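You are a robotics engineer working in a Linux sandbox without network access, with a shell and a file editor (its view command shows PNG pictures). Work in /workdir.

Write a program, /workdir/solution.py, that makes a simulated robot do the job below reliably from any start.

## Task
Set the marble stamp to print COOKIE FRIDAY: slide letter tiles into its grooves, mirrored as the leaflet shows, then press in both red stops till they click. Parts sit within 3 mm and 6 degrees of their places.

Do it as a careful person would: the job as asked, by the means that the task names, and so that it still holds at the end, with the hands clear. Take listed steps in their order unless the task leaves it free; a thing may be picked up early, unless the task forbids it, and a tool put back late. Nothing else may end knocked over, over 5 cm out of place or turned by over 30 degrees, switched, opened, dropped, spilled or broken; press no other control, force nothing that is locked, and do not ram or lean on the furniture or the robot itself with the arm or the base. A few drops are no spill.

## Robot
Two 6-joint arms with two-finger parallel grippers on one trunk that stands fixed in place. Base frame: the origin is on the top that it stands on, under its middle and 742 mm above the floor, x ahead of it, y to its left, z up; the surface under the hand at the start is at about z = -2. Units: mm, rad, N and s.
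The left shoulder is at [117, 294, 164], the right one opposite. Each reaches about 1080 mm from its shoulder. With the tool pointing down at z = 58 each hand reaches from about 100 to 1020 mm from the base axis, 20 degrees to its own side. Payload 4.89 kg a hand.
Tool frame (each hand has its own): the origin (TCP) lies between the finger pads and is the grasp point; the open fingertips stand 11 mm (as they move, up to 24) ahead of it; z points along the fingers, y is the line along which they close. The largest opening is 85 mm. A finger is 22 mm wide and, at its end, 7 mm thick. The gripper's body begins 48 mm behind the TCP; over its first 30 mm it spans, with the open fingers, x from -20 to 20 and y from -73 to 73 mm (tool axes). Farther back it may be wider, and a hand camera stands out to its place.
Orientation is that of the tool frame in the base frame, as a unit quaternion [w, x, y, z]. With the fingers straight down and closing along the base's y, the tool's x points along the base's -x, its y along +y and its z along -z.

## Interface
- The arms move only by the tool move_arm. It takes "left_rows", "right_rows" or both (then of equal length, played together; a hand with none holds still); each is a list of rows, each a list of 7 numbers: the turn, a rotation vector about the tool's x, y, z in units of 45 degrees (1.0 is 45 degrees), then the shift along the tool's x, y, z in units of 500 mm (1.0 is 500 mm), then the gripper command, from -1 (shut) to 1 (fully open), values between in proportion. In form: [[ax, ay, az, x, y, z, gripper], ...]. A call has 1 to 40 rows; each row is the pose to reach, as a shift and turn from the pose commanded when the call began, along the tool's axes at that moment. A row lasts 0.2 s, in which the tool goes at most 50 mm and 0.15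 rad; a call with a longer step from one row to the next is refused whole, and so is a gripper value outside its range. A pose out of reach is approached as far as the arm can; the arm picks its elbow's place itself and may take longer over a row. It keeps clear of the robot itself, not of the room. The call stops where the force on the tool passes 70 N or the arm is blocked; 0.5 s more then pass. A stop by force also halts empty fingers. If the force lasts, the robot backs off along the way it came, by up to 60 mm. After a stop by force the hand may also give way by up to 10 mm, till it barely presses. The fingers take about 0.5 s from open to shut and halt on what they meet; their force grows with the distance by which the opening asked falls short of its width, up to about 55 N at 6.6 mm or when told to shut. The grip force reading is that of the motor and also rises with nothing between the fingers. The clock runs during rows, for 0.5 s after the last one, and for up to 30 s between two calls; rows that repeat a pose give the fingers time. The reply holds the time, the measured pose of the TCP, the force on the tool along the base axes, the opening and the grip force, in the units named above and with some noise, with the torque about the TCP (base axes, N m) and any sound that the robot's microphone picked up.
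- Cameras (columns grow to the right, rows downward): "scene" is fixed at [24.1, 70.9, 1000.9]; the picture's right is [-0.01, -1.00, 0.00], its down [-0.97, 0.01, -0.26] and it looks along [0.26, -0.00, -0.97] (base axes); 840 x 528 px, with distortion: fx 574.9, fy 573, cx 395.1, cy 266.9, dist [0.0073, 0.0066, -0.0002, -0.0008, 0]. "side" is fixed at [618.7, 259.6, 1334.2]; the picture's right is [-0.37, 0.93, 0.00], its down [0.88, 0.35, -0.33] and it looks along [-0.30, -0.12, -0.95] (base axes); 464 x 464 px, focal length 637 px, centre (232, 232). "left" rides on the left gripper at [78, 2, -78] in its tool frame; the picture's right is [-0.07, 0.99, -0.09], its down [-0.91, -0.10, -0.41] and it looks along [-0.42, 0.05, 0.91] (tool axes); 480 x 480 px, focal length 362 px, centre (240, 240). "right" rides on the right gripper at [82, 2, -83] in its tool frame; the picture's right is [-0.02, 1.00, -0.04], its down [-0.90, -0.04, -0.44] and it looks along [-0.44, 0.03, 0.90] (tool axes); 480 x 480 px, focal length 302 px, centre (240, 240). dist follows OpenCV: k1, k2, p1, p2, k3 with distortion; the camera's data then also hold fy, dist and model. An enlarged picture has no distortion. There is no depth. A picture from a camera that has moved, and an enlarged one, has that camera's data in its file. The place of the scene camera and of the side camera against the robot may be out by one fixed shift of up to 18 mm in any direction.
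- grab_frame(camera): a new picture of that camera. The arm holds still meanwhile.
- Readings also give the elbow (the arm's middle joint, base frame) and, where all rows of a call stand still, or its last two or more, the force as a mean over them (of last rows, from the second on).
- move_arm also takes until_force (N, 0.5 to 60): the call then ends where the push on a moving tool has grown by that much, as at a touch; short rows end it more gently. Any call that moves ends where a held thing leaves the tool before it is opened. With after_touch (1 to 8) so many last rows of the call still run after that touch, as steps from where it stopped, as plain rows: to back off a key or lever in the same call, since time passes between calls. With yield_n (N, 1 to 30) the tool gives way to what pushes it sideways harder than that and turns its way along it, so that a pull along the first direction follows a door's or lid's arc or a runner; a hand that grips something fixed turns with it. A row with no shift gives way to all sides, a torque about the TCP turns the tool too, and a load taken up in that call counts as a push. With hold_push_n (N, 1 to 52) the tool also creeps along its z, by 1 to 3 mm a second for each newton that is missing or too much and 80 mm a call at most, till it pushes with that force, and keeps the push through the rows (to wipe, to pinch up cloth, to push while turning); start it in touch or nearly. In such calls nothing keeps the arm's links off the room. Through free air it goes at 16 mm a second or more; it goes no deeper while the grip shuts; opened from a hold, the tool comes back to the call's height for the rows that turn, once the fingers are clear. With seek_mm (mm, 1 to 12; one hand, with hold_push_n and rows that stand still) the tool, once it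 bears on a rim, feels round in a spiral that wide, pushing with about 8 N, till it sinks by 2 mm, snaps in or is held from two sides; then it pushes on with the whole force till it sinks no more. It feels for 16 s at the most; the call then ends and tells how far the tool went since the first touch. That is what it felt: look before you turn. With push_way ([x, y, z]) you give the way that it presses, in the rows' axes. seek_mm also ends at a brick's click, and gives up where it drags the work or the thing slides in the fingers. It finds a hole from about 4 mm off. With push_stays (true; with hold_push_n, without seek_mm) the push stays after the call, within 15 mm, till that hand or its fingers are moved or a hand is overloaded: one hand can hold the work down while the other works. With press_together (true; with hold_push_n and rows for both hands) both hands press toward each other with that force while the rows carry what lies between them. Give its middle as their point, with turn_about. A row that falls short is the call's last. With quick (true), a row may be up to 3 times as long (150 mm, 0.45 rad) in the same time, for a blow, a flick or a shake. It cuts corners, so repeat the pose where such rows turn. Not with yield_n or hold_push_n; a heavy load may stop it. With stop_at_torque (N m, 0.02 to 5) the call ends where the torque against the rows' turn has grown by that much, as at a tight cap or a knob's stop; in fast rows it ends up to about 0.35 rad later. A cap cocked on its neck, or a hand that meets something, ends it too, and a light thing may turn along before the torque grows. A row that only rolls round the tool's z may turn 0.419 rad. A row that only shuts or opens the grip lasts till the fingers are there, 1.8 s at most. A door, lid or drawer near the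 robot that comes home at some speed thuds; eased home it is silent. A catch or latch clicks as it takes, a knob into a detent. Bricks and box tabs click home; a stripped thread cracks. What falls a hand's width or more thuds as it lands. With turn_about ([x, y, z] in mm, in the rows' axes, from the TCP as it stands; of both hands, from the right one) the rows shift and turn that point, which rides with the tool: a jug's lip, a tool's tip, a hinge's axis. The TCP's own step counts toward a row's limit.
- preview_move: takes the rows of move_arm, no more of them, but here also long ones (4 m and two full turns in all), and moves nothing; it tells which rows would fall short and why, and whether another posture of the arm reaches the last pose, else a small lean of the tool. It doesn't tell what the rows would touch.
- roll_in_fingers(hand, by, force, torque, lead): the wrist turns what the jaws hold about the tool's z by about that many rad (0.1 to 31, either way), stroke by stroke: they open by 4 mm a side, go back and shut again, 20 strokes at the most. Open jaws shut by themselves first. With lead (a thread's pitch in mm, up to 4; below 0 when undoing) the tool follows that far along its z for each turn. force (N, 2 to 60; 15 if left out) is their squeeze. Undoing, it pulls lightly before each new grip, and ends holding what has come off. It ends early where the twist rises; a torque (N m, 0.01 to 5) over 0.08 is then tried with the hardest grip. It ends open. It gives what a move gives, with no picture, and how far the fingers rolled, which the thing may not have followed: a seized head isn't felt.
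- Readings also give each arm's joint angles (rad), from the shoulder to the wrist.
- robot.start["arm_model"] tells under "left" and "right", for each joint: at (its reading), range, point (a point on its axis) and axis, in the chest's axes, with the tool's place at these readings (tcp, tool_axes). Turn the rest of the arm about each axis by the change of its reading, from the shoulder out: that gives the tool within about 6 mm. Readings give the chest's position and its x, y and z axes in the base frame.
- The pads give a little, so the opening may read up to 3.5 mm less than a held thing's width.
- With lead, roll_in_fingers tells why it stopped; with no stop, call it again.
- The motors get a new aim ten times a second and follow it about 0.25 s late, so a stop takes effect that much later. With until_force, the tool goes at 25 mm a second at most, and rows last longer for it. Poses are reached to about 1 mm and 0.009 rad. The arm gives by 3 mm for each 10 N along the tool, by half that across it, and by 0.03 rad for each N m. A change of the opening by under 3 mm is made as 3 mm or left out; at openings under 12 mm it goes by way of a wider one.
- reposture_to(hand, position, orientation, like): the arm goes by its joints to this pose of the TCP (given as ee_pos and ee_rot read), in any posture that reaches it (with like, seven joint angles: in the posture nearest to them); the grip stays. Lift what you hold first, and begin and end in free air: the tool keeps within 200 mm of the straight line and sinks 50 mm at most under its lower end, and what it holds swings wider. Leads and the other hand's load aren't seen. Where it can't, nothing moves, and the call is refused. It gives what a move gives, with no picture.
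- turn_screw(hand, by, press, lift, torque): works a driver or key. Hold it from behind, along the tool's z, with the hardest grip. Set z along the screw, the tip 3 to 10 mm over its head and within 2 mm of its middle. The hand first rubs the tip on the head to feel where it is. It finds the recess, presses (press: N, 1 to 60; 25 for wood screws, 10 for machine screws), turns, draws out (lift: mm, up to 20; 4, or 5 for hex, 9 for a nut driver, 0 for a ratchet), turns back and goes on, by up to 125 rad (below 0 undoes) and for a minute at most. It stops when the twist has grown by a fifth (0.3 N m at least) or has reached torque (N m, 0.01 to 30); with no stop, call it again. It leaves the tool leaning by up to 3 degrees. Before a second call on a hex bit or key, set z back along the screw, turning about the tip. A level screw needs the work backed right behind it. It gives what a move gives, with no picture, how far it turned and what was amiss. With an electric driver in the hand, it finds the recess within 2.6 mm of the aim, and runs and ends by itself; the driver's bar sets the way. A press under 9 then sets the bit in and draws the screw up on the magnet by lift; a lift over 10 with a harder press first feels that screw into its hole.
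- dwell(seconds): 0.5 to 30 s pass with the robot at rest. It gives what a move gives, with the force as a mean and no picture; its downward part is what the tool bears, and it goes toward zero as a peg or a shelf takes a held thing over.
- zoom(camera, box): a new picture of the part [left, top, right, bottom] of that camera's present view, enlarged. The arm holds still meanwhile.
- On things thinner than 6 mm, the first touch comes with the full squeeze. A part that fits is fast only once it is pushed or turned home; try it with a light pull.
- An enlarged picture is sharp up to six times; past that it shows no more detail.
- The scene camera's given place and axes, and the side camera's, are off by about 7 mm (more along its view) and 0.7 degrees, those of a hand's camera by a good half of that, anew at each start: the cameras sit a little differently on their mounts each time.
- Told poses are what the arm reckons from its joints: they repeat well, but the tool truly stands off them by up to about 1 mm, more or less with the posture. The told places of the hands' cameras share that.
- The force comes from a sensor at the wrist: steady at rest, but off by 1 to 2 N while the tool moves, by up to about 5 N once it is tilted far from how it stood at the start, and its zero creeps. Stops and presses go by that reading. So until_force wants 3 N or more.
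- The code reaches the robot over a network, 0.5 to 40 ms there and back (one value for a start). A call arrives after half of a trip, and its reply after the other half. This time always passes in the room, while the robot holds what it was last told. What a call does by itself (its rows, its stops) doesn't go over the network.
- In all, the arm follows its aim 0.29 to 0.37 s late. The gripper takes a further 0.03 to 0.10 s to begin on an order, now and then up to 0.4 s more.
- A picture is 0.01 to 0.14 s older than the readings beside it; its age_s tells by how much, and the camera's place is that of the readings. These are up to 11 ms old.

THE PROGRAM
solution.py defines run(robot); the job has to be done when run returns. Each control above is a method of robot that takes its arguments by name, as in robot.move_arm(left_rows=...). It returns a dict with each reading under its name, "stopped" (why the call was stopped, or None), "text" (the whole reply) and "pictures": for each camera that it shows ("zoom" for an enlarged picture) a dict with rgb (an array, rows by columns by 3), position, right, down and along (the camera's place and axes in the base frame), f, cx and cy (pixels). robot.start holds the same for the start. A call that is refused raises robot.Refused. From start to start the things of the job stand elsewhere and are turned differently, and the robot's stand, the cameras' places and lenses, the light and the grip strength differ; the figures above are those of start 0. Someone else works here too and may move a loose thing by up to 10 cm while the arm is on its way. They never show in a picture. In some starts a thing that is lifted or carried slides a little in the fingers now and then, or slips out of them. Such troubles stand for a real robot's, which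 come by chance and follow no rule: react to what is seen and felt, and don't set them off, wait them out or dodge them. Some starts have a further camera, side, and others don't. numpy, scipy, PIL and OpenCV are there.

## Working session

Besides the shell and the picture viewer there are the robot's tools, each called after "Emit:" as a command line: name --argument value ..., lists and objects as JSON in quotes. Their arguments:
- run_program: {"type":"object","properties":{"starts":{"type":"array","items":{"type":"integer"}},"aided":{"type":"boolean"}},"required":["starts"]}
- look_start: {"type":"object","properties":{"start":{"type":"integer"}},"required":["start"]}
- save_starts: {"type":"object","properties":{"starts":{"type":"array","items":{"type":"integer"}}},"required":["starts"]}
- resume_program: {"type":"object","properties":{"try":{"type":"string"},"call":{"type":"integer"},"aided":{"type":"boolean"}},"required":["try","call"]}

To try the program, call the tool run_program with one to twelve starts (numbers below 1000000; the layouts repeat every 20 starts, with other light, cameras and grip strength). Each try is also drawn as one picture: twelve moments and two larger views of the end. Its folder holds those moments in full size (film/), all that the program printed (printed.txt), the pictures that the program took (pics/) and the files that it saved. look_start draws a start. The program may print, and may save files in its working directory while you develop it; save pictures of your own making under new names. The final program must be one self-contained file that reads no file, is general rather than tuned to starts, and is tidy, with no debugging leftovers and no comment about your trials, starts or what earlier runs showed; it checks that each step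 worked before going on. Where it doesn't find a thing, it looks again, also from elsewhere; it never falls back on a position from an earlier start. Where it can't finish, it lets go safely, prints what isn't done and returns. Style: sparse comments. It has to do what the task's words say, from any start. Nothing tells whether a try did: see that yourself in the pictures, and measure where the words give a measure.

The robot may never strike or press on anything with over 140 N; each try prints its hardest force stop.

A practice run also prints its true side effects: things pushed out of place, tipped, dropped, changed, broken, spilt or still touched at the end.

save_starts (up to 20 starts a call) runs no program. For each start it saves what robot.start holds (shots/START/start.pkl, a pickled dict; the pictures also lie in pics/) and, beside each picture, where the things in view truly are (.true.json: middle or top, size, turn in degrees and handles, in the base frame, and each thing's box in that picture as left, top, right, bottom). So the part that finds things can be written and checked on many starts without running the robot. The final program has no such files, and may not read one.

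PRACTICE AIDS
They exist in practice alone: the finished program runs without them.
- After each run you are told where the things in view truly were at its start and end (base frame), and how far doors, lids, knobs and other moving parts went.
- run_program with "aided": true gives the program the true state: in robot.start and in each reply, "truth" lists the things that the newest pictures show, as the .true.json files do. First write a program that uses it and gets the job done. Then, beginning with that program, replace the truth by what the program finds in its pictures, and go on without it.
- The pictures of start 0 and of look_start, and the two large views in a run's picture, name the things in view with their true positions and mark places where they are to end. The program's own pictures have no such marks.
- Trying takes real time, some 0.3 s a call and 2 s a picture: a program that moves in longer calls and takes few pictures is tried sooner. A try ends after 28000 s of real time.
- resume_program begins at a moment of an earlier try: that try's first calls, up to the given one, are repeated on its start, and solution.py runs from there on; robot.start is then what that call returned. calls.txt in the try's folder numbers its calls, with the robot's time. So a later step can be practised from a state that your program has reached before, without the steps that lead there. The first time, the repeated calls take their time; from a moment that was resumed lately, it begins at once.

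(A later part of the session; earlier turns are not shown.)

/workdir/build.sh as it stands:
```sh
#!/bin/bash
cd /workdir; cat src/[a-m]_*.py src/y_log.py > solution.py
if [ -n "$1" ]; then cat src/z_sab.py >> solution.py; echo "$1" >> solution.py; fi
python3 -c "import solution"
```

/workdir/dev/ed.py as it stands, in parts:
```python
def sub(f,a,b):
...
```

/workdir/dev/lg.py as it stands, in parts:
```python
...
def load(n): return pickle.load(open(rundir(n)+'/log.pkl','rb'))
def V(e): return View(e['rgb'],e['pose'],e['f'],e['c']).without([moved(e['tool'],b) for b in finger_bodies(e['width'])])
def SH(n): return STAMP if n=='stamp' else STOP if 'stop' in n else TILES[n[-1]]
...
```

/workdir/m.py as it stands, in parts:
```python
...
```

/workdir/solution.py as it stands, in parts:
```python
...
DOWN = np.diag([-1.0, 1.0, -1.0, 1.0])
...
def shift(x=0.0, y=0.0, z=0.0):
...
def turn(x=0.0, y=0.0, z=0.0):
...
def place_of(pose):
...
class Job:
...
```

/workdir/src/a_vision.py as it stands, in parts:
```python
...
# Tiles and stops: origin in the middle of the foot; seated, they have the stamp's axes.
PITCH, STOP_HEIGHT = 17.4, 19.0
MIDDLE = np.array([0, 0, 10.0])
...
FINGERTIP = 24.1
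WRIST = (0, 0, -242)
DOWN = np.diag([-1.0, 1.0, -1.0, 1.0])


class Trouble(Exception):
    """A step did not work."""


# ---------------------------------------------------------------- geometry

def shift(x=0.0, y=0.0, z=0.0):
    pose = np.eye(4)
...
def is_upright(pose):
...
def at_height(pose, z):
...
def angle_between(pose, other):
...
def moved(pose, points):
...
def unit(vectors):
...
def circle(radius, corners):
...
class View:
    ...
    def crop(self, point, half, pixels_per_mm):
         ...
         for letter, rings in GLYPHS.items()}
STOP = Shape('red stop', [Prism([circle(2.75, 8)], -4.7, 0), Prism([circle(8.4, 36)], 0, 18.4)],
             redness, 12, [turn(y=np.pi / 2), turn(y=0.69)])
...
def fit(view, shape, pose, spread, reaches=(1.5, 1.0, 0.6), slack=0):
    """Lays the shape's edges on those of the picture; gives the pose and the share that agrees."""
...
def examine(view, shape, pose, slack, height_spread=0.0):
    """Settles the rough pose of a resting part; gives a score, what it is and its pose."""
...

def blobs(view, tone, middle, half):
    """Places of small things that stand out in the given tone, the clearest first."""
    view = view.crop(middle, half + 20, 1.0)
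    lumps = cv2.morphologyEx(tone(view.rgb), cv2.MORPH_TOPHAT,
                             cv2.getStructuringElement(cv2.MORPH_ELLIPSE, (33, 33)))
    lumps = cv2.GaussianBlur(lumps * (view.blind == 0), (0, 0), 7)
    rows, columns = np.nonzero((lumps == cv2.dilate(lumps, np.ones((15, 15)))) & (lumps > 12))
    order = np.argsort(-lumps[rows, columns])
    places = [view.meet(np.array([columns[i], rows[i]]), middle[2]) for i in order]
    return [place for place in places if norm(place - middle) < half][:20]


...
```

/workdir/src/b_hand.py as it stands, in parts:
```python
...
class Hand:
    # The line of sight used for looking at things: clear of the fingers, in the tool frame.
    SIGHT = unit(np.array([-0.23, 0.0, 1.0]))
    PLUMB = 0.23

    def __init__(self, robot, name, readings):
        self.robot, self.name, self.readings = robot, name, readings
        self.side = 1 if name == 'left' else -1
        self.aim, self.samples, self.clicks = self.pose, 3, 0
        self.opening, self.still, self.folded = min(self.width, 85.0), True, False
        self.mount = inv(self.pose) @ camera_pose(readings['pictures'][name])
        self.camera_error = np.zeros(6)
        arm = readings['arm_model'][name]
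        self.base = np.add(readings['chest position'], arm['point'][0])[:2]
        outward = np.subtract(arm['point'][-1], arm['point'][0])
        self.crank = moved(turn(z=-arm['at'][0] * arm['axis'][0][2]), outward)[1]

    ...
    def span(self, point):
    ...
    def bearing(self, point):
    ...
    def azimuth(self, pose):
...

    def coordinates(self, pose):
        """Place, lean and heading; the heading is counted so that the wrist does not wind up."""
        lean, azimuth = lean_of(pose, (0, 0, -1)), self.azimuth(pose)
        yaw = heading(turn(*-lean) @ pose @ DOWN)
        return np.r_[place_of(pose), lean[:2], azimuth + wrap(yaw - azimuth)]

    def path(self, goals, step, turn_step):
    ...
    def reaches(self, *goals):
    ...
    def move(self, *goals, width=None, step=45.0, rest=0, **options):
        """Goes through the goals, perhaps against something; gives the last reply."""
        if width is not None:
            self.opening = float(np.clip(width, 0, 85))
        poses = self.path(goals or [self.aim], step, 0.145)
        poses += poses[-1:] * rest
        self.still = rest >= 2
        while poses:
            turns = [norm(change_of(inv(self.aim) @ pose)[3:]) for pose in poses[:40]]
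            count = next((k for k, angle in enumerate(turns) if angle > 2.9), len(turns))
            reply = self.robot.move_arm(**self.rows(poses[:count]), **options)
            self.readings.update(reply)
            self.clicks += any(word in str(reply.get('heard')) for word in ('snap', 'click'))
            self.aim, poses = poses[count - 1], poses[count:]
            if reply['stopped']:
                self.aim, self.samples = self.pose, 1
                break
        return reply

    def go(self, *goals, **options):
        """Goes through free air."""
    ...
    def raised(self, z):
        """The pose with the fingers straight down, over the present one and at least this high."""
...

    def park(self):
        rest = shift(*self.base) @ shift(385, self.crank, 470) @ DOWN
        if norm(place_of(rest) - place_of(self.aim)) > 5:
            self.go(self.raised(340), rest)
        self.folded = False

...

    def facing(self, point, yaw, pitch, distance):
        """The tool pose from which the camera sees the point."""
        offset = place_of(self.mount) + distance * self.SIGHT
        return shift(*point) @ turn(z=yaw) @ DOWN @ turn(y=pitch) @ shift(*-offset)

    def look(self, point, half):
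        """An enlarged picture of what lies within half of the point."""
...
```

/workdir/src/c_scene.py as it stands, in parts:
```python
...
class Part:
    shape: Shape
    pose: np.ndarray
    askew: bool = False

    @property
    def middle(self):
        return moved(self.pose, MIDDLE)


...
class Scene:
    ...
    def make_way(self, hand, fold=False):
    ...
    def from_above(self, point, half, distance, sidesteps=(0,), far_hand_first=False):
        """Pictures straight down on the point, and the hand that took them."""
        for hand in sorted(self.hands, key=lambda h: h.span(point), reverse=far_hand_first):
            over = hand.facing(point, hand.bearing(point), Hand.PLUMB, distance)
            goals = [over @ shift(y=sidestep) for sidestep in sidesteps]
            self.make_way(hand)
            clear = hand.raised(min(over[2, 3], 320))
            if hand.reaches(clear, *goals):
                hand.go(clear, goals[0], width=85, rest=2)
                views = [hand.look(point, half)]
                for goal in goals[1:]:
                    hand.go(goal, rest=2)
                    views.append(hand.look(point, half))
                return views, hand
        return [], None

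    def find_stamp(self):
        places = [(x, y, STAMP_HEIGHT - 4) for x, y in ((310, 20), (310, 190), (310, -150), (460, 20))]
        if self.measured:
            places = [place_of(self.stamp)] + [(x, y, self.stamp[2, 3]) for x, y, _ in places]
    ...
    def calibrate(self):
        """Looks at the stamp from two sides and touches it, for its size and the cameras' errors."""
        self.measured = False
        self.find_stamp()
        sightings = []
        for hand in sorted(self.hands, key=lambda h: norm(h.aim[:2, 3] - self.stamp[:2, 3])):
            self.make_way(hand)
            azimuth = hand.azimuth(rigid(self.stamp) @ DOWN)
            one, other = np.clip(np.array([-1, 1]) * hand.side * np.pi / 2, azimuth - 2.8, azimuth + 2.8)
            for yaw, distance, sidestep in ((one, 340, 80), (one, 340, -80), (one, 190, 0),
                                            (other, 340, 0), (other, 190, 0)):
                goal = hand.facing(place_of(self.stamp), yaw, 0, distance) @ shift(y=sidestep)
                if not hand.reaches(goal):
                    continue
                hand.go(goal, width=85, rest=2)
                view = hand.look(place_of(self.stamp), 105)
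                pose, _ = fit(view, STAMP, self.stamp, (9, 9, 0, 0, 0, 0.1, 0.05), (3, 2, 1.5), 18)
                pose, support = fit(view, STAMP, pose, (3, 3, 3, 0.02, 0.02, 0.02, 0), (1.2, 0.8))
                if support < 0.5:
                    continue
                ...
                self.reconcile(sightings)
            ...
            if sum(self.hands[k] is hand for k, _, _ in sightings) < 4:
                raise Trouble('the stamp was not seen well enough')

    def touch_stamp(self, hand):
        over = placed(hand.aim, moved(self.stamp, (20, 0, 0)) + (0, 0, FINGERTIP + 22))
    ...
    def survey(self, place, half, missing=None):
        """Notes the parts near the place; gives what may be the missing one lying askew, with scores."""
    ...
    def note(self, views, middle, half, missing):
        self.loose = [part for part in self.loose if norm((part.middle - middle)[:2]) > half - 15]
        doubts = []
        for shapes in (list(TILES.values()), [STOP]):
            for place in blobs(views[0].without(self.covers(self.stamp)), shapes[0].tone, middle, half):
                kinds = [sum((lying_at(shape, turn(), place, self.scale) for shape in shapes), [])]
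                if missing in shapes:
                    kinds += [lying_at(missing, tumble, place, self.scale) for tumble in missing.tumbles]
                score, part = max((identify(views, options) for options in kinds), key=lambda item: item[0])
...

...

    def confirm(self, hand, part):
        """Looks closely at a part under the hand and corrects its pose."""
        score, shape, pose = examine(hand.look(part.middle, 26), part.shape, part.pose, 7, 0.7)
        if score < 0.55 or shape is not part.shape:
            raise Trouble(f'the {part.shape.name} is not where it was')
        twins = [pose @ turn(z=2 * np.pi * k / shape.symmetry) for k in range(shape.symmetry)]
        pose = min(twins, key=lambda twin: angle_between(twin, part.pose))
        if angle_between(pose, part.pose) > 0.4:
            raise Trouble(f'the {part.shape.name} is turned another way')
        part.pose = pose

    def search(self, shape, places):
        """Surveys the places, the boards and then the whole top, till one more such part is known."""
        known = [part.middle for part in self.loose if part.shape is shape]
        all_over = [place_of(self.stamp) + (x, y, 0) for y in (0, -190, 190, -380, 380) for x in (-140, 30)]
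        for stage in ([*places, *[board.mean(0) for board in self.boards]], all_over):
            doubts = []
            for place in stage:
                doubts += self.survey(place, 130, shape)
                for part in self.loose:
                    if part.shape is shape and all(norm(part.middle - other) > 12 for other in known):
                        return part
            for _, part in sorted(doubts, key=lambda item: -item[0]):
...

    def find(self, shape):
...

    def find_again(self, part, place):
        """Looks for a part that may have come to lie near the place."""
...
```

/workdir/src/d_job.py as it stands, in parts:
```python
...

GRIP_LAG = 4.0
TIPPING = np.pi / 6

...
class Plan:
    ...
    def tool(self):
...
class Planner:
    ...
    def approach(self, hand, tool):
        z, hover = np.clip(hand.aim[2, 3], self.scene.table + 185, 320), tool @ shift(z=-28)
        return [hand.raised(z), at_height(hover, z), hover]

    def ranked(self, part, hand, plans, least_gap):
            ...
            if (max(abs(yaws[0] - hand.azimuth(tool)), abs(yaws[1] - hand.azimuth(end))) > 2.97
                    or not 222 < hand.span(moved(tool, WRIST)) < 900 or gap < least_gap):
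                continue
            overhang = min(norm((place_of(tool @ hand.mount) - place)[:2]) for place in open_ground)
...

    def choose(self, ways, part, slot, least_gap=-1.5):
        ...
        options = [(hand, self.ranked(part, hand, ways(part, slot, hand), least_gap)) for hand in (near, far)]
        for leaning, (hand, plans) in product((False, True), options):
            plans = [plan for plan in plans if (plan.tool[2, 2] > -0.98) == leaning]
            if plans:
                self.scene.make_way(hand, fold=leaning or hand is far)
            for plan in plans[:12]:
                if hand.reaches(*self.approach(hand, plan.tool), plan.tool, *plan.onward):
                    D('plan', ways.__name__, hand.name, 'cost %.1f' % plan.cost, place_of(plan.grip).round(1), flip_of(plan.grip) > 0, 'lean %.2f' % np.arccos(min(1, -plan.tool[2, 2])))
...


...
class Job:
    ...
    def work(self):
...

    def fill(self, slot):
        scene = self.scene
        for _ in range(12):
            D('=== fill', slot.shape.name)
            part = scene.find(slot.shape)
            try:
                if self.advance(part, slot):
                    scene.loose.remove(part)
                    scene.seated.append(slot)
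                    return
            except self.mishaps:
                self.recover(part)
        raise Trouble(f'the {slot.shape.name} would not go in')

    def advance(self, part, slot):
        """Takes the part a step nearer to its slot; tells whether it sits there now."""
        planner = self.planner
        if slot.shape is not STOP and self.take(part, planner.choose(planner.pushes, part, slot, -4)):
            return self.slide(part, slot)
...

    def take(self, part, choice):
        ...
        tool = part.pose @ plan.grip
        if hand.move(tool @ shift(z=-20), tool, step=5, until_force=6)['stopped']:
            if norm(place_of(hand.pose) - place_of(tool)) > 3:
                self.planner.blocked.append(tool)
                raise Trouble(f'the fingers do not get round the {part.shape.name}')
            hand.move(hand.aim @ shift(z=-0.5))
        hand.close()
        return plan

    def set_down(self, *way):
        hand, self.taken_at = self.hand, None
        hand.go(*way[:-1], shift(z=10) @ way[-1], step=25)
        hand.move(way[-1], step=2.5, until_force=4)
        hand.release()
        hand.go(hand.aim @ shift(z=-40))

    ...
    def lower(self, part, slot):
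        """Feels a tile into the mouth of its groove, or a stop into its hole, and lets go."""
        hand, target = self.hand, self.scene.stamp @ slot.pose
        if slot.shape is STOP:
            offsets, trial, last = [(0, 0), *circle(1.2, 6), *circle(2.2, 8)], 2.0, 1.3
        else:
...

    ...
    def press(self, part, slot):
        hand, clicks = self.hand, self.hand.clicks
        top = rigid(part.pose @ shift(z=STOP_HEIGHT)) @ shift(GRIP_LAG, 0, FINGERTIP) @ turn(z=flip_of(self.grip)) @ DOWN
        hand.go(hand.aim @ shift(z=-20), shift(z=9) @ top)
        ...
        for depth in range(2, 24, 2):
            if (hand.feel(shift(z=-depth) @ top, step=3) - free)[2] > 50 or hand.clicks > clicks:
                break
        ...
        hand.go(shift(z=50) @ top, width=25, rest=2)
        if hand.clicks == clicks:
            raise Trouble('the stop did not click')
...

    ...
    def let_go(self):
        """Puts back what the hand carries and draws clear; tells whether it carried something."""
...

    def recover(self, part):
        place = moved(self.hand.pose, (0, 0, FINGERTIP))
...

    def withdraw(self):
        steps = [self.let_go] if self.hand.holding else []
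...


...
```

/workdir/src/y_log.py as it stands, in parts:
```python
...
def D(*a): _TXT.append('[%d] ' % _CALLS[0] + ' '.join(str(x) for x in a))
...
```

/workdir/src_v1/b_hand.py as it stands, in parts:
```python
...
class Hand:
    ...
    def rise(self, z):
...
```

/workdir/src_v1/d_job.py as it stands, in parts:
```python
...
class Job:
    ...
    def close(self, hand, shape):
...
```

View /workdir/runs/016_start14/film.png

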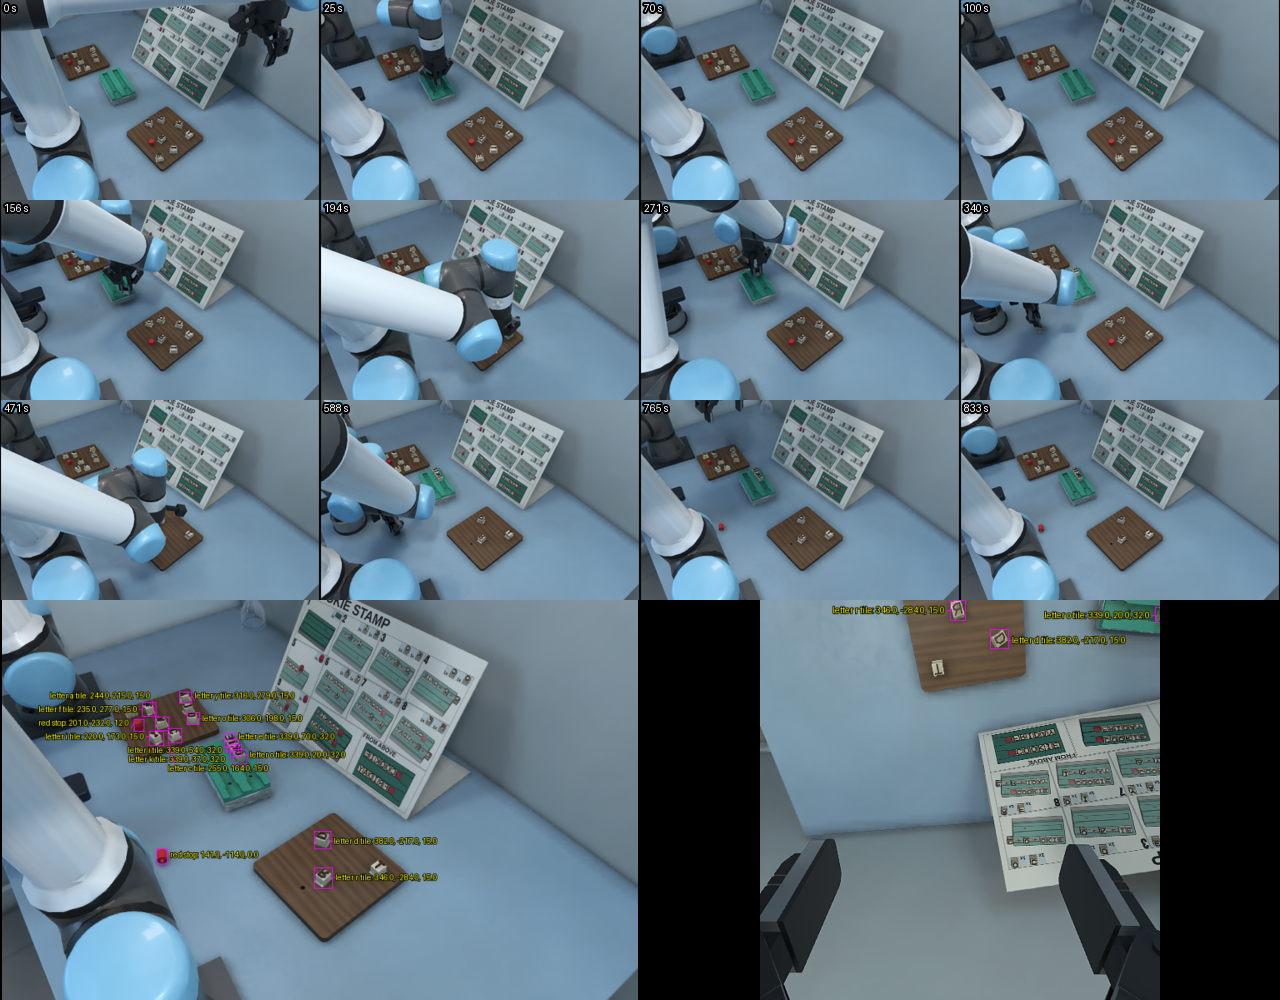

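```bash
cd /workdir && grep -n "TROUBLE\|=== fill\|plan " runs/016_start14/trace.txt | cut -c1-170 | head -80
```

```text
70:[56] === fill tile E
72:[58] plan seatings right cost 0.2 [ 2.1  0.  33.6] True lean 0.00
79:[63] TROUBLE fold<make_way the left hand did not get there (stopped in row 11 (left hand): the arm was blocked (forearm on something outside); the commanded pose is no
96:[78] === fill tile E
97:[79] plan removals right cost 5.3 [ 0.   0.  30.4] True lean 0.00
108:[92] === fill tile E
109:[93] plan seatings right cost 0.2 [ 2.1  0.  33.6] True lean 0.00
133:[114] === fill tile I
134:[115] plan seatings right cost 0.1 [ 2.1  0.  33.6] False lean 0.00
141:[121] TROUBLE fold<make_way the left hand did not get there (stopped in row 11 (left hand): the arm was blocked; the commanded pose is now the measured one)
160:[136] === fill tile I
161:[137] plan removals right cost 5.0 [ 0.   0.  30.4] True lean 0.00
172:[150] === fill tile I
173:[151] plan seatings right cost 0.2 [ 2.1  0.  33.6] True lean 0.00
197:[170] === fill tile K
198:[171] plan seatings right cost 0.2 [ 2.1  0.  33.6] True lean 0.00
205:[176] TROUBLE fold<make_way the left hand did not get there (stopped in row 11 (left hand): the arm was blocked; the commanded pose is now the measured one)
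222:[191] === fill tile K
223:[192] plan removals right cost 5.0 [ 0.   0.  30.4] False lean 0.00
234:[205] === fill tile K
235:[206] plan seatings right cost 0.1 [ 2.1  0.  33.6] False lean 0.00
259:[226] === fill tile O
260:[227] plan seatings right cost 0.2 [ 2.1  0.  33.6] True lean 0.00
267:[232] TROUBLE fold<make_way the left hand did not get there (stopped in row 11 (left hand): the arm was blocked (forearm on something outside); the commanded pose is 
283:[247] === fill tile O
284:[248] plan removals right cost 5.0 [ 0.   0.  30.4] False lean 0.00
295:[260] === fill tile O
296:[261] plan seatings right cost 0.2 [ 2.1  0.  33.6] True lean 0.00
320:[280] === fill red stop
321:[281] plan seatings right cost 0.2 [ 4.2  0.  33.6] True lean 0.00
328:[286] TROUBLE fold<make_way the left hand did not get there (stopped in row 11 (left hand): the arm was blocked; the commanded pose is now the measured one)
344:[301] === fill red stop
345:[302] plan removals right cost 4.8 [ 0.   0.  30.4] False lean 0.00
356:[314] === fill red stop
359:[316] TROUBLE fold<make_way the left hand did not get there (stopped in row 11 (left hand): the arm was blocked (forearm on something outside); the commanded pose is 
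383:[341] === fill red stop
385:[343] plan removals right cost 4.8 [ 0.   0.  30.4] True lean 0.00
396:[356] === fill red stop
397:[357] plan removals right cost 4.8 [-20.4   0.   10. ] False lean 0.00
410:[370] === fill red stop
413:[372] TROUBLE fold<make_way the left hand did not get there (stopped in row 11 (left hand): the arm was blocked; the commanded pose is now the measured one)
436:[397] === fill red stop
438:[399] plan removals right cost 4.8 [-20.4   0.   10. ] True lean 0.00
449:[412] === fill red stop
452:[414] TROUBLE fold<make_way the left hand did not get there (stopped in row 11 (left hand): the arm was blocked (forearm on something outside); the commanded pose is 
475:[439] === fill red stop
477:[441] plan removals right cost 4.8 [-13.    0.   25.8] True lean 0.00
488:[454] === fill red stop
491:[456] TROUBLE fold<make_way the left hand did not get there (stopped in row 11 (left hand): the arm was blocked; the commanded pose is now the measured one)
515:[481] === fill red stop
517:[483] plan removals right cost 4.8 [-20.4   0.   10. ] True lean 0.00
528:[496] === fill red stop
531:[498] TROUBLE fold<make_way the left hand did not get there (stopped in row 11 (left hand): the arm was blocked; the commanded pose is now the measured one)
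554:[523] TROUBLE fill<_fill the red stop would not go in
```

```bash
cd /workdir && cp -r src src_v2 && PYTHONPATH=dev python3 - <<'EOF'
from ed import sub
sub('b_hand.py', '''    PLUMB = 0.23
''', '''    PLUMB = 0.23
    # Swing, reach and height of the tool, from parked to folded; they keep the elbow over the arm's foot.
    STATIONS = [(0, 385, 470), (0, 80, 550), (0.3, 80, 700), (0.7, 150, 715), (1.1, 190, 715)]
''')
sub('b_hand.py', '''        self.opening, self.still, self.folded = min(self.width, 85.0), True, False
''', '''        self.opening, self.still, self.folds = min(self.width, 85.0), True, 0
''')
t=open('src/b_hand.py').read()
a=t.index('    def park(self):'); b=t.index('    def facing(self')
t=t[:a]+'''    def station(self, index):
        swing, reach, z = self.STATIONS[index]
        return shift(*self.base) @ turn(z=-swing * self.side) @ shift(reach, self.crank, z) @ DOWN

    def park(self):
        while self.folds:
            self.go(self.station(self.folds - 1))
            self.folds -= 1
        if norm(place_of(self.station(0)) - place_of(self.aim)) > 5:
            self.go(self.raised(340), self.station(0))

    def fold(self):
        """Turns the shoulder away, so that the other hand can work right by this arm's foot."""
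        if not self.folds:
            self.park()
        while self.folds < len(self.STATIONS) - 1:
            self.folds += 1
            self.go(self.station(self.folds))

'''+t[b:]
open('src/b_hand.py','w').write(t)
t=open('src/c_scene.py').read().replace('.folded','.folds'); open('src/c_scene.py','w').write(t)
EOF
cat src/[a-m]_*.py src/y_log.py > solution.py; cat >> solution.py <<'EOF'
def _run0(robot):
    job = Job(robot)
    for h in job.hands: h.go(h.raised(340))
    for h in job.hands: h.park()
    for h in job.hands:
        el = []
        try:
            for k in range(1, 5):
                h.folds = k; h.go(h.station(k)); el.append(np.round(h.readings[h.name + '_elbow']).astype(int).tolist())
            h.park()
        except Trouble as e: print(e)
        print(h.name, el)
EOF
python3 -c "import solution"
```

```text
(no output)
```

Emit:
run_program --starts '[14,5,7,10]' --aided true

```text
start 14: the program ran to its end; ended at 33 s after 20 calls; force stops 0; side effects: none; picture: runs/017_start14/film.png
truly, at the start (base frame, mm): letter e tile middle [308.0, -340.0, 15.0], turned 75.0 degrees; letter i tile middle [358.0, -336.0, 15.0], turned -120.0 degrees; letter k tile middle [422.0, -263.0, 15.0], turned -138.0 degrees; letter o tile middle [340.0, -211.0, 15.0], turned -141.0 degrees; letter o tile middle [306.0, 198.0, 15.0], turned -116.0 degrees; letter c tile middle [255.0, 164.0, 15.0], turned 98.0 degrees; letter y tile middle [316.0, 279.0, 15.0], turned 77.0 degrees; letter a tile middle [244.0, 215.0, 15.0], turned 88.0 degrees; letter d tile middle [381.0, -218.0, 15.0], turned -143.0 degrees; letter i tile middle [220.0, 173.0, 15.0], turned -167.0 degrees; letter r tile middle [346.0, -285.0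, 15.0], turned 109.0 degrees; letter f tile middle [235.0, 277.0, 15.0], turned 11.0 degrees; red stop middle [312.0, -282.0, 12.0], turned 109.0 degrees; red stop middle [201.0, 232.0, 12.0], turned 2.0 degrees; cookie stamp leaflet middle [583.0, -18.0, 121.0], turned -77.0 degrees; tumbler middle [621.0, -421.0, 38.0], turned -98.0 degrees
truly, at the end (base frame, mm): letter e tile middle [308.0, -340.0, 15.0], turned 75.0 degrees; letter i tile middle [358.0, -336.0, 15.0], turned -120.0 degrees; letter k tile middle [422.0, -263.0, 15.0], turned -138.0 degrees; letter o tile middle [340.0, -211.0, 15.0], turned -141.0 degrees; letter o tile middle [306.0, 198.0, 15.0], turned -116.0 degrees; letter c tile middle [255.0, 164.0, 15.0], turned 98.0 degrees; letter y tile middle [316.0, 279.0, 15.0], turned 77.0 degrees; letter a tile middle [244.0, 215.0, 15.0], turned 88.0 degrees; letter d tile middle [381.0, -218.0, 15.0], turned -143.0 degrees; letter i tile middle [220.0, 173.0, 15.0], turned -167.0 degrees; letter r tile middle [346.0, -285.0, 15.0], turned 109.0 degrees; letter f tile middle [235.0, 277.0, 15.0], turned 11.0 degrees; red stop middle [312.0, -282.0, 12.0], turned 109.0 degrees; red stop middle [201.0, 232.0, 12.0], turned 2.0 degrees
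left [[-211, 413, 491], [-72, 452, 567], [3, 458, 584], [36, 451, 587]]
right [[-213, -411, 490], [-70, -453, 567], [5, -458, 584], [36, -452, 587]]

start 5: the program ran to its end; ended at 32 s after 20 calls; force stops 0; side effects: none; picture: runs/017_start5/film.png
truly, at the start (base frame, mm): letter e tile middle [368.0, -256.0, 14.0], turned -47.0 degrees; letter i tile middle [200.0, 189.0, 14.0], turned 53.0 degrees; letter k tile middle [431.0, -305.0, 14.0], turned -160.0 degrees; letter o tile middle [312.0, 156.0, 14.0], turned -123.0 degrees; letter o tile middle [307.0, -378.0, 14.0], turned 99.0 degrees; letter c tile middle [252.0, 241.0, 14.0], turned -150.0 degrees; letter y tile middle [326.0, 283.0, 14.0], turned 50.0 degrees; letter a tile middle [252.0, 278.0, 14.0], turned 95.0 degrees; letter d tile middle [431.0, -246.0, 14.0], turned -84.0 degrees; letter i tile middle [347.0, -364.0, 14.0], turned -47.0 degrees; letter r tile middle [376.0, -311.0, 14.0], turned 69.0 degrees; letter f tile middle [259.0, 167.0, 14.0], turned 27.0 degrees; red stop middle [306.0, -314.0, 11.0], turned -113.0 degrees; red stop middle [200.0, 236.0, 11.0], turned 34.0 degrees; cookie stamp leaflet middle [564.0, 35.0, 117.0], turned -86.0 degrees; salt drum middle [575.0, -497.0, 83.0], turned 99.0 degrees
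truly, at the end (base frame, mm): letter e tile middle [368.0, -256.0, 14.0], turned -47.0 degrees; letter i tile middle [200.0, 189.0, 14.0], turned 53.0 degrees; letter k tile middle [431.0, -305.0, 14.0], turned -160.0 degrees; letter o tile middle [312.0, 156.0, 14.0], turned -123.0 degrees; letter o tile middle [307.0, -378.0, 14.0], turned 99.0 degrees; letter c tile middle [252.0, 241.0, 14.0], turned -150.0 degrees; letter y tile middle [326.0, 283.0, 14.0], turned 50.0 degrees; letter a tile middle [252.0, 278.0, 14.0], turned 95.0 degrees; letter d tile middle [431.0, -246.0, 14.0], turned -84.0 degrees; letter i tile middle [347.0, -364.0, 14.0], turned -47.0 degrees; letter r tile middle [376.0, -311.0, 14.0], turned 69.0 degrees; letter f tile middle [259.0, 167.0, 14.0], turned 27.0 degrees; red stop middle [306.0, -314.0, 11.0], turned -113.0 degrees; red stop middle [200.0, 236.0, 11.0], turned 34.0 degrees
left [[-213, 411, 490], [-71, 453, 567], [3, 459, 583], [37, 451, 587]]
right [[-212, -412, 491], [-69, -452, 568], [4, -458, 584], [36, -452, 587]]

start 7: the program ran to its end; ended at 30 s after 20 calls; force stops 0; side effects: none; picture: runs/017_start7/film.png
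truly, at the start (base frame, mm): letter e tile middle [352.0, -259.0, 24.0], turned -19.0 degrees; letter i tile middle [343.0, -357.0, 24.0], turned -83.0 degrees; letter k tile middle [264.0, -374.0, 24.0], turned 121.0 degrees; letter o tile middle [399.0, 208.0, 24.0], turned -38.0 degrees; letter o tile middle [293.0, 181.0, 24.0], turned -114.0 degrees; letter c tile middle [386.0, -362.0, 24.0], turned -145.0 degrees; letter y tile middle [415.0, -255.0, 24.0], turned -136.0 degrees; letter a tile middle [355.0, 254.0, 24.0], turned 20.0 degrees; letter d tile middle [436.0, 246.0, 24.0], turned -107.0 degrees; letter i tile middle [362.0, 137.0, 24.0], turned 146.0 degrees; letter r tile middle [341.0, -300.0, 24.0], turned 37.0 degrees; letter f tile middle [351.0, 197.0, 24.0], turned -174.0 degrees; red stop middle [306.0, 224.0, 20.0], turned -168.0 degrees; red stop middle [278.0, -305.0, 20.0], turned -53.0 degrees; cookie stamp leaflet middle [618.0, -9.0, 123.0], turned -97.0 degrees; letter t tile middle [409.0, 148.0, 24.0], turned -100.0 degrees
truly, at the end (base frame, mm): letter e tile middle [352.0, -259.0, 24.0], turned -19.0 degrees; letter i tile middle [343.0, -357.0, 24.0], turned -83.0 degrees; letter k tile middle [264.0, -374.0, 24.0], turned 121.0 degrees; letter o tile middle [399.0, 208.0, 24.0], turned -38.0 degrees; letter o tile middle [293.0, 181.0, 24.0], turned -114.0 degrees; letter c tile middle [386.0, -362.0, 24.0], turned -145.0 degrees; letter y tile middle [415.0, -255.0, 24.0], turned -136.0 degrees; letter a tile middle [355.0, 254.0, 24.0], turned 20.0 degrees; letter d tile middle [436.0, 246.0, 24.0], turned -107.0 degrees; letter i tile middle [362.0, 137.0, 24.0], turned 146.0 degrees; letter r tile middle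 [341.0, -300.0, 24.0], turned 37.0 degrees; letter f tile middle [351.0, 197.0, 24.0], turned -174.0 degrees; red stop middle [306.0, 224.0, 20.0], turned -168.0 degrees; red stop middle [278.0, -305.0, 20.0], turned -53.0 degrees
left [[-212, 415, 491], [-71, 454, 567], [4, 458, 584], [36, 452, 587]]
right [[-212, -413, 491], [-72, -451, 567], [3, -458, 584], [36, -451, 587]]

start 10: the program ran to its end; ended at 32 s after 20 calls; force stops 0; side effects: none; picture: runs/017_start10/film.png
truly, at the start (base frame, mm): letter e tile middle [300.0, 237.0, 24.0], turned 99.0 degrees; letter i tile middle [322.0, 154.0, 24.0], turned -155.0 degrees; letter k tile middle [298.0, 308.0, 24.0], turned 101.0 degrees; letter o tile middle [370.0, 249.0, 24.0], turned 9.0 degrees; letter o tile middle [349.0, -381.0, 24.0], turned -137.0 degrees; letter c tile middle [412.0, -394.0, 24.0], turned -7.0 degrees; letter y tile middle [421.0, -283.0, 24.0], turned 73.0 degrees; letter a tile middle [350.0, -297.0, 24.0], turned 149.0 degrees; letter d tile middle [382.0, 293.0, 24.0], turned 85.0 degrees; letter i tile middle [253.0, 181.0, 24.0], turned -78.0 degrees; letter r tile middle [282.0, -364.0, 24.0], turned 42.0 degrees; letter f tile middle [374.0, -260.0, 24.0], turned -161.0 degrees; red stop middle [254.0, 224.0, 21.0], turned 10.0 degrees; red stop middle [305.0, -296.0, 21.0], turned 9.0 degrees; cookie stamp leaflet middle [604.0, 67.0, 125.0], turned -96.0 degrees; bud vase middle [741.0, 493.0, 70.0], turned -94.0 degrees
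truly, at the end (base frame, mm): letter e tile middle [300.0, 237.0, 24.0], turned 99.0 degrees; letter i tile middle [322.0, 154.0, 24.0], turned -155.0 degrees; letter k tile middle [298.0, 308.0, 24.0], turned 101.0 degrees; letter o tile middle [370.0, 249.0, 24.0], turned 9.0 degrees; letter o tile middle [349.0, -381.0, 24.0], turned -137.0 degrees; letter c tile middle [412.0, -394.0, 24.0], turned -7.0 degrees; letter y tile middle [421.0, -283.0, 24.0], turned 73.0 degrees; letter a tile middle [350.0, -297.0, 24.0], turned 149.0 degrees; letter d tile middle [382.0, 293.0, 24.0], turned 85.0 degrees; letter i tile middle [253.0, 181.0, 24.0], turned -78.0 degrees; letter r tile middle [282.0, -364.0, 24.0], turned 42.0 degrees; letter f tile middle [374.0, -260.0, 24.0], turned -161.0 degrees; red stop middle [254.0, 224.0, 21.0], turned 10.0 degrees; red stop middle [305.0, -296.0, 21.0], turned 9.0 degrees
left [[-212, 411, 491], [-70, 451, 568], [3, 458, 584], [37, 450, 587]]
right [[-212, -413, 491], [-68, -456, 568], [4, -458, 584], [37, -450, 587]]
```

```bash
cd /workdir && PYTHONPATH=dev python3 - <<'EOF'
from ed import sub
# ---- hand
sub('b_hand.py', '''        self.aim, self.samples, self.clicks = self.pose, 3, 0
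''', '''        self.aim, self.samples, self.clicked = self.pose, 3, False
''')
sub('b_hand.py', '''        self.camera_error = np.zeros(6)
''', '''        self.camera_error, self.elbow_room = np.zeros(6), np.inf
''')
sub('b_hand.py', '''self.clicks += any(''', '''self.clicked |= any(''')
sub('b_hand.py', '''    def coordinates(self, pose):''', '''    def keeps_elbow_in(self, *poses):
        """Whether the elbow stays off the robot's side, where a wall may stand unseen."""
        for pose in poses:
            wrist = moved(pose, WRIST)
            ahead = np.sqrt(max(self.span(wrist) ** 2 - self.crank ** 2, 0)) - WRIST_LINK
            above = wrist[2] - self.readings['chest position'][2]
            stretch = np.hypot(ahead, above)
            bend = np.arccos(min(1, (UPPER_ARM ** 2 + stretch ** 2 - FOREARM ** 2) / (2 * UPPER_ARM * stretch)))
            elbow = UPPER_ARM * np.sin(np.arctan2(ahead, above) - bend)
            if elbow * np.sin(self.azimuth(pose)) * self.side > self.elbow_room:
                return False
        return True

    def coordinates(self, pose):''')
sub('a_vision.py', '''WRIST = (0, 0, -242)
''', '''WRIST = (0, 0, -242)
UPPER_ARM, FOREARM, WRIST_LINK = 425.0, 392.0, 100.0
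''')
sub('a_vision.py', '''PITCH, STOP_HEIGHT = 17.4, 19.0''', '''PITCH, STOP_HEIGHT, PEG_LENGTH = 17.4, 19.0, 4.7''')
sub('a_vision.py', '''[circle(2.75, 8)], -4.7, 0)''', '''[circle(2.75, 8)], -PEG_LENGTH, 0)''')

# ---- scene
sub('c_scene.py', '''    askew: bool = False
''', '''    askew: bool = False
    in_groove: bool = False
''')
sub('c_scene.py', '''        for hand in sorted(self.hands, key=lambda h: h.span(point), reverse=far_hand_first):
            over = hand.facing(point, hand.bearing(point), Hand.PLUMB, distance)
            goals = [over @ shift(y=sidestep) for sidestep in sidesteps]
            self.make_way(hand)
            clear = hand.raised(min(over[2, 3], 320))
            if hand.reaches(clear, *goals):
                hand.go(clear, goals[0], width=85, rest=2)
                views = [hand.look(point, half)]
                for goal in goals[1:]:
                    hand.go(goal, rest=2)
                    views.append(hand.look(point, half))
                return views, hand
        return [], None
''', '''        for hand in sorted(self.hands, key=lambda h: h.span(point), reverse=far_hand_first):
            for yaw in (hand.bearing(point), 0, 0.6 * hand.side):
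                over = hand.facing(point, yaw, Hand.PLUMB, distance)
                goals = [over @ shift(y=sidestep) for sidestep in sidesteps]
                if not hand.keeps_elbow_in(*goals):
                    continue
                self.make_way(hand)
                clear = hand.raised(min(over[2, 3], 320))
                if hand.reaches(clear, *goals):
                    hand.go(clear, goals[0], width=85, rest=2)
                    views = [hand.look(point, half)]
                    for goal in goals[1:]:
                        hand.go(goal, rest=2)
                        views.append(hand.look(point, half))
                    return views, hand
        return [], None
''')
EOF
cat dev/truths.py | head -40; ls shots
```

```text
import json,glob,numpy as np
def load(n):
    T=[]
    for f in glob.glob('shots/%d/pics/*.true.json'%n):
        d=json.load(open(f)); d=d if isinstance(d,list) else d.get('things',d)
        for t in d:
            if not any(t['name']==u['name'] and t.get('centre')==u.get('centre') for u in T): T.append(t)
    return T
0
1
10
11
12
13
14
16
17
18
19
2
20
23
3
31
33
35
4
5
53
6
7
8
9
```

```bash
cd /workdir && cat > dev/t6.py <<'EOF'
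import sys; sys.path.insert(0,'dev')
from lg import *
for run in ('14/0','14/3','14/13','16/9','16/14'):
    L=load(run); out={}
    for e in L:
        for f in e['fits'][-1:]:
            if f['name']=='stamp' or not any(w in e['who'] for w in ('confirm','carry')): continue
            sh=SH(f['name']); v=V(e); p=f['pose']
            if not is_upright(p): continue
            c=v.crop(moved(p,MIDDLE),24,10)
            r=[]
            for dz in (-4,4):
                s=unit(v.eye-place_of(p)); q=shift(*(s*dz/s[2]))@p
                q,sup=fit(c,sh,q,(8,8,8,0,0,0.05*(sh is not STOP),0),(1.2,1,.6,.5))
                r.append(q[2,3]-p[2,3])
            out.setdefault(e['who'][:5],[]).append('%s %.1f/%.1f'%(f['name'][-1],*r))
    for k,v in out.items(): print(run,k,'  '.join(v))
EOF
OMP_NUM_THREADS=1 python3 dev/t6.py
```

```text
14/0 confi E 0.4/0.5  I 0.4/0.4  K 0.5/0.5  O -3.3/0.0  O 0.4/0.4  O 0.4/0.5  C 0.4/0.4  Y 0.5/0.5  A 0.4/0.4  D 0.4/0.4  I 0.4/0.5  R 0.4/0.5  F 0.6/0.6  p 0.3/0.4  p -0.2/-0.1
14/0 carry E 1.0/1.2  I -0.1/-0.1  K 0.6/0.6  O 0.0/0.1  O 0.8/0.9  C -0.2/-0.2  Y -0.0/0.0  A 0.2/0.3  D 0.1/0.1  I 0.1/0.2  R 0.0/0.1  F 1.1/1.2  p 0.1/0.2  p 0.3/0.5
14/3 confi E 0.4/0.4  I 0.3/0.4  K 0.3/0.3  O 0.4/0.4  O 0.3/0.3  C 0.5/0.6  Y 0.5/0.5  A 0.4/0.4  D 0.3/0.3  I 0.3/0.3  R 0.3/0.3  F 0.4/0.4  p 0.5/0.5  p 0.0/0.1
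14/3 carry E -0.3/-0.2  I 0.3/0.3  K 0.3/0.3  O 0.1/0.1  O 0.7/0.7  C 0.3/0.3  Y 0.2/0.2  A 0.1/0.1  D 0.0/0.0  I 0.2/0.3  R 0.7/0.8  F 0.6/0.6  p 0.1/0.2  p -0.5/-0.4
14/13 confi E 0.7/0.7  I 0.6/0.7  K 0.7/0.7  O 0.6/0.6  O 0.6/0.6  C 0.7/0.7
14/13 carry E 1.0/1.1  I 0.9/0.9  K 0.7/0.8  O 0.3/0.4  O 0.5/0.6  C 0.7/0.8
16/9 confi E 0.1/0.2  E 0.2/0.3  I -0.0/0.0  I 0.1/0.1  K 0.1/0.2
16/9 carry I 1.1/1.1
16/14 confi E 0.1/0.1  E 0.3/0.3  I 0.0/0.1  I 0.2/0.2  K 0.1/0.1  K 0.3/0.3  O 0.2/0.2  O 0.3/0.3  p -0.5/-0.4
16/14 carry E -0.4/-0.3  I 0.4/0.5  K 0.1/0.1  O 0.1/0.1
```

```bash
cd /workdir && PYTHONPATH=dev python3 - <<'EOF'
from ed import sub
sub('c_scene.py', '''    in_groove: bool = False
''', '')
sub('a_vision.py', '''    """A step did not work."""
''', '''    """A step did not work."""


class StalePlan(Exception):
    """A closer look has changed what the plan was made for."""
''')
sub('a_vision.py', '''def blobs(view''', '''def ranged(view, shape, pose):
    """The pose at the distance that the part's size in a close picture tells, if it does."""
    sight, view = unit(view.eye - place_of(pose)), view.crop(moved(pose, MIDDLE), 24, 8)
    fits = [fit(view, shape, shift(*(nearer * sight)) @ pose, (8, 8, 8, 0, 0, 0, 0), (1.2, 1, 0.6), 1.5)
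            for nearer in (0, -9, 9)]
    best, support = max(fits, key=lambda item: item[1])
    return best if support > 0.7 else pose


def blobs(view''')
t=open('src/c_scene.py').read()
a=t.index('    def confirm(self'); b=t.index('    def search(self')
t=t[:a]+'''    def confirm(self, hand, part):
        """Looks closely at a part under the hand and corrects its pose."""
        view = hand.look(part.middle, 30)
        score, shape, pose = examine(view, part.shape, part.pose, 11, 0.7)
        nearer = ranged(view, shape, pose)
        if abs(nearer[2, 3] - part.pose[2, 3]) > 2:
            score, shape, pose = examine(view, shape, nearer, 3, 0.7)
        if score < 0.55 or shape is not part.shape:
            raise Trouble(f'the {part.shape.name} is not where it was')
        twins = [pose @ turn(z=2 * np.pi * k / shape.symmetry) for k in range(shape.symmetry)]
        pose = min(twins, key=lambda twin: angle_between(twin, part.pose))
        if angle_between(pose, part.pose) > 0.4:
            raise Trouble(f'the {part.shape.name} is turned another way')
        if shape is STOP and is_upright(pose) and pose[2, 3] < self.table + PEG_LENGTH / 2:
            # With no room under it for its peg, the stop stands on its head.
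            pose = pose @ shift(z=STOP_HEIGHT) @ turn(y=np.pi)
        rise, part.pose = pose[2, 3] - part.pose[2, 3], pose
        if abs(rise) > 2.5:
            D('stale', rise.round(1))
            raise StalePlan

'''+t[b:]
a=t.index('    def find_again(self')
t=t[:a]+'''    def find_again(self, part, *places):
        self.loose = [other for other in self.loose if other is not part]
        return self.search(part.shape, places)
'''
open('src/c_scene.py','w').write(t)
sub('c_scene.py', '''            doubts = []
            for place in stage:
                doubts += self.survey(place, 130, shape)
''', '''            doubts = []
            for k, place in enumerate(stage):
                if any(norm((place - earlier)[:2]) < 30 for earlier in stage[:k]):
                    continue
                doubts += self.survey(place, 130, shape)
''')
sub('c_scene.py', '''                raise Trouble('the stamp was not seen well enough')
''', '''                raise Trouble('the stamp was not seen well enough')
            hand.elbow_room = max(75, hand.side * self.stamp[1, 3] + 25)
''')

sub('d_job.py', '''                    or not 222 < hand.span(moved(tool, WRIST)) < 900 or gap < least_gap):''',
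'''                    or not 222 < hand.span(moved(tool, WRIST)) < 900 or gap < least_gap
                    or not hand.keeps_elbow_in(at_height(tool, scene.table + CRUISE))):''')
sub('d_job.py', '''GRIP_LAG = 4.0
''', '''GRIP_LAG, CRUISE = 4.0, 185.0
''')
sub('d_job.py', '''self.scene.table + 185, 320)''', '''self.scene.table + CRUISE, 320)''')
sub('d_job.py', '''        for leaning, (hand, plans) in product((False, True), options):
            plans = [plan for plan in plans if (plan.tool[2, 2] > -0.98) == leaning]
            if plans:
                self.scene.make_way(hand, fold=leaning or hand is far)
            for plan in plans[:12]:
''', '''        for leaning, (hand, plans), fold in product((False, True), options, (False, True)):
            plans = [plan for plan in plans if (plan.tool[2, 2] > -0.98) == leaning]
            if not plans or fold and hand is near and not leaning:
                continue
            self.scene.make_way(hand, fold)
            for plan in plans[:12]:
''')
t=open('src/d_job.py').read()
a=t.index('    def fill(self'); b=t.index('    def advance(self')
t=t[:a]+'''    def fill(self, slot):
        scene, failures = self.scene, 0
        for _ in range(16):
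            D('=== fill', slot.shape.name)
            part = scene.find(slot.shape)
            try:
                if self.advance(part, slot):
                    scene.loose.remove(part)
                    scene.seated.append(slot)
                    return
            except StalePlan:
                continue
            except self.mishaps:
                failures += 1
                self.recover(part, failures > 1)
        raise Trouble(f'the {slot.shape.name} would not go in')

'''+t[b:]
a=t.index('    def recover(self'); b=t.index('    def withdraw(self')
t=t[:a]+'''    def recover(self, part, repeated):
        """Finds the part anew; one that keeps failing at one place probably does not lie as it seems to."""
        places = [moved(self.hand.pose, (0, 0, FINGERTIP)), part.middle]
        if self.let_go():
            places.reverse()
        self.scene.find_stamp()
        found = self.scene.find_again(part, *places)
        found.askew |= repeated and norm(found.middle - part.middle) < 8

'''+t[b:]
open('src/d_job.py','w').write(t)
sub('d_job.py', '''        if hand.move(tool @ shift(z=-20), tool, step=5, until_force=6)['stopped']:
            if norm(place_of(hand.pose) - place_of(tool)) > 3:
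                self.planner.blocked.append(tool)
                raise Trouble(f'the fingers do not get round the {part.shape.name}')
            hand.move(hand.aim @ shift(z=-0.5))
        hand.close()
''', '''        if hand.move(tool @ shift(z=-20), tool @ shift(z=20 * part.askew), step=4, until_force=6)['stopped']:
            self.planner.blocked.append(tool)
            if not part.askew and norm(place_of(hand.pose) - place_of(tool)) > 3:
                raise Trouble(f'the fingers do not get round the {part.shape.name}')
            hand.move(hand.aim @ shift(z=-2.5 if part.askew else -0.5))
        hand.close()
''')
sub('d_job.py', '''        hand.go(*way[:-1], shift(z=10) @ way[-1], step=25)
        hand.move(way[-1], step=2.5, until_force=4)
''', '''        hand.go(*way[:-1], shift(z=16) @ way[-1], step=25)
        hand.move(shift(z=-10) @ way[-1], step=2, until_force=4)
''')
sub('d_job.py', '''        hand, clicks = self.hand, self.hand.clicks
''', '''        hand = self.hand
''')
sub('d_job.py', '''hand.clicks > clicks''', '''hand.clicked''')
sub('d_job.py', '''if hand.clicks == clicks:''', '''if not hand.clicked:''')
sub('d_job.py', '''        hand, target = self.hand, self.scene.stamp @ slot.pose
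''', '''        hand, target = self.hand, self.scene.stamp @ slot.pose
        hand.clicked = False
''')
EOF
./build.sh
```

```text
(no output)
```

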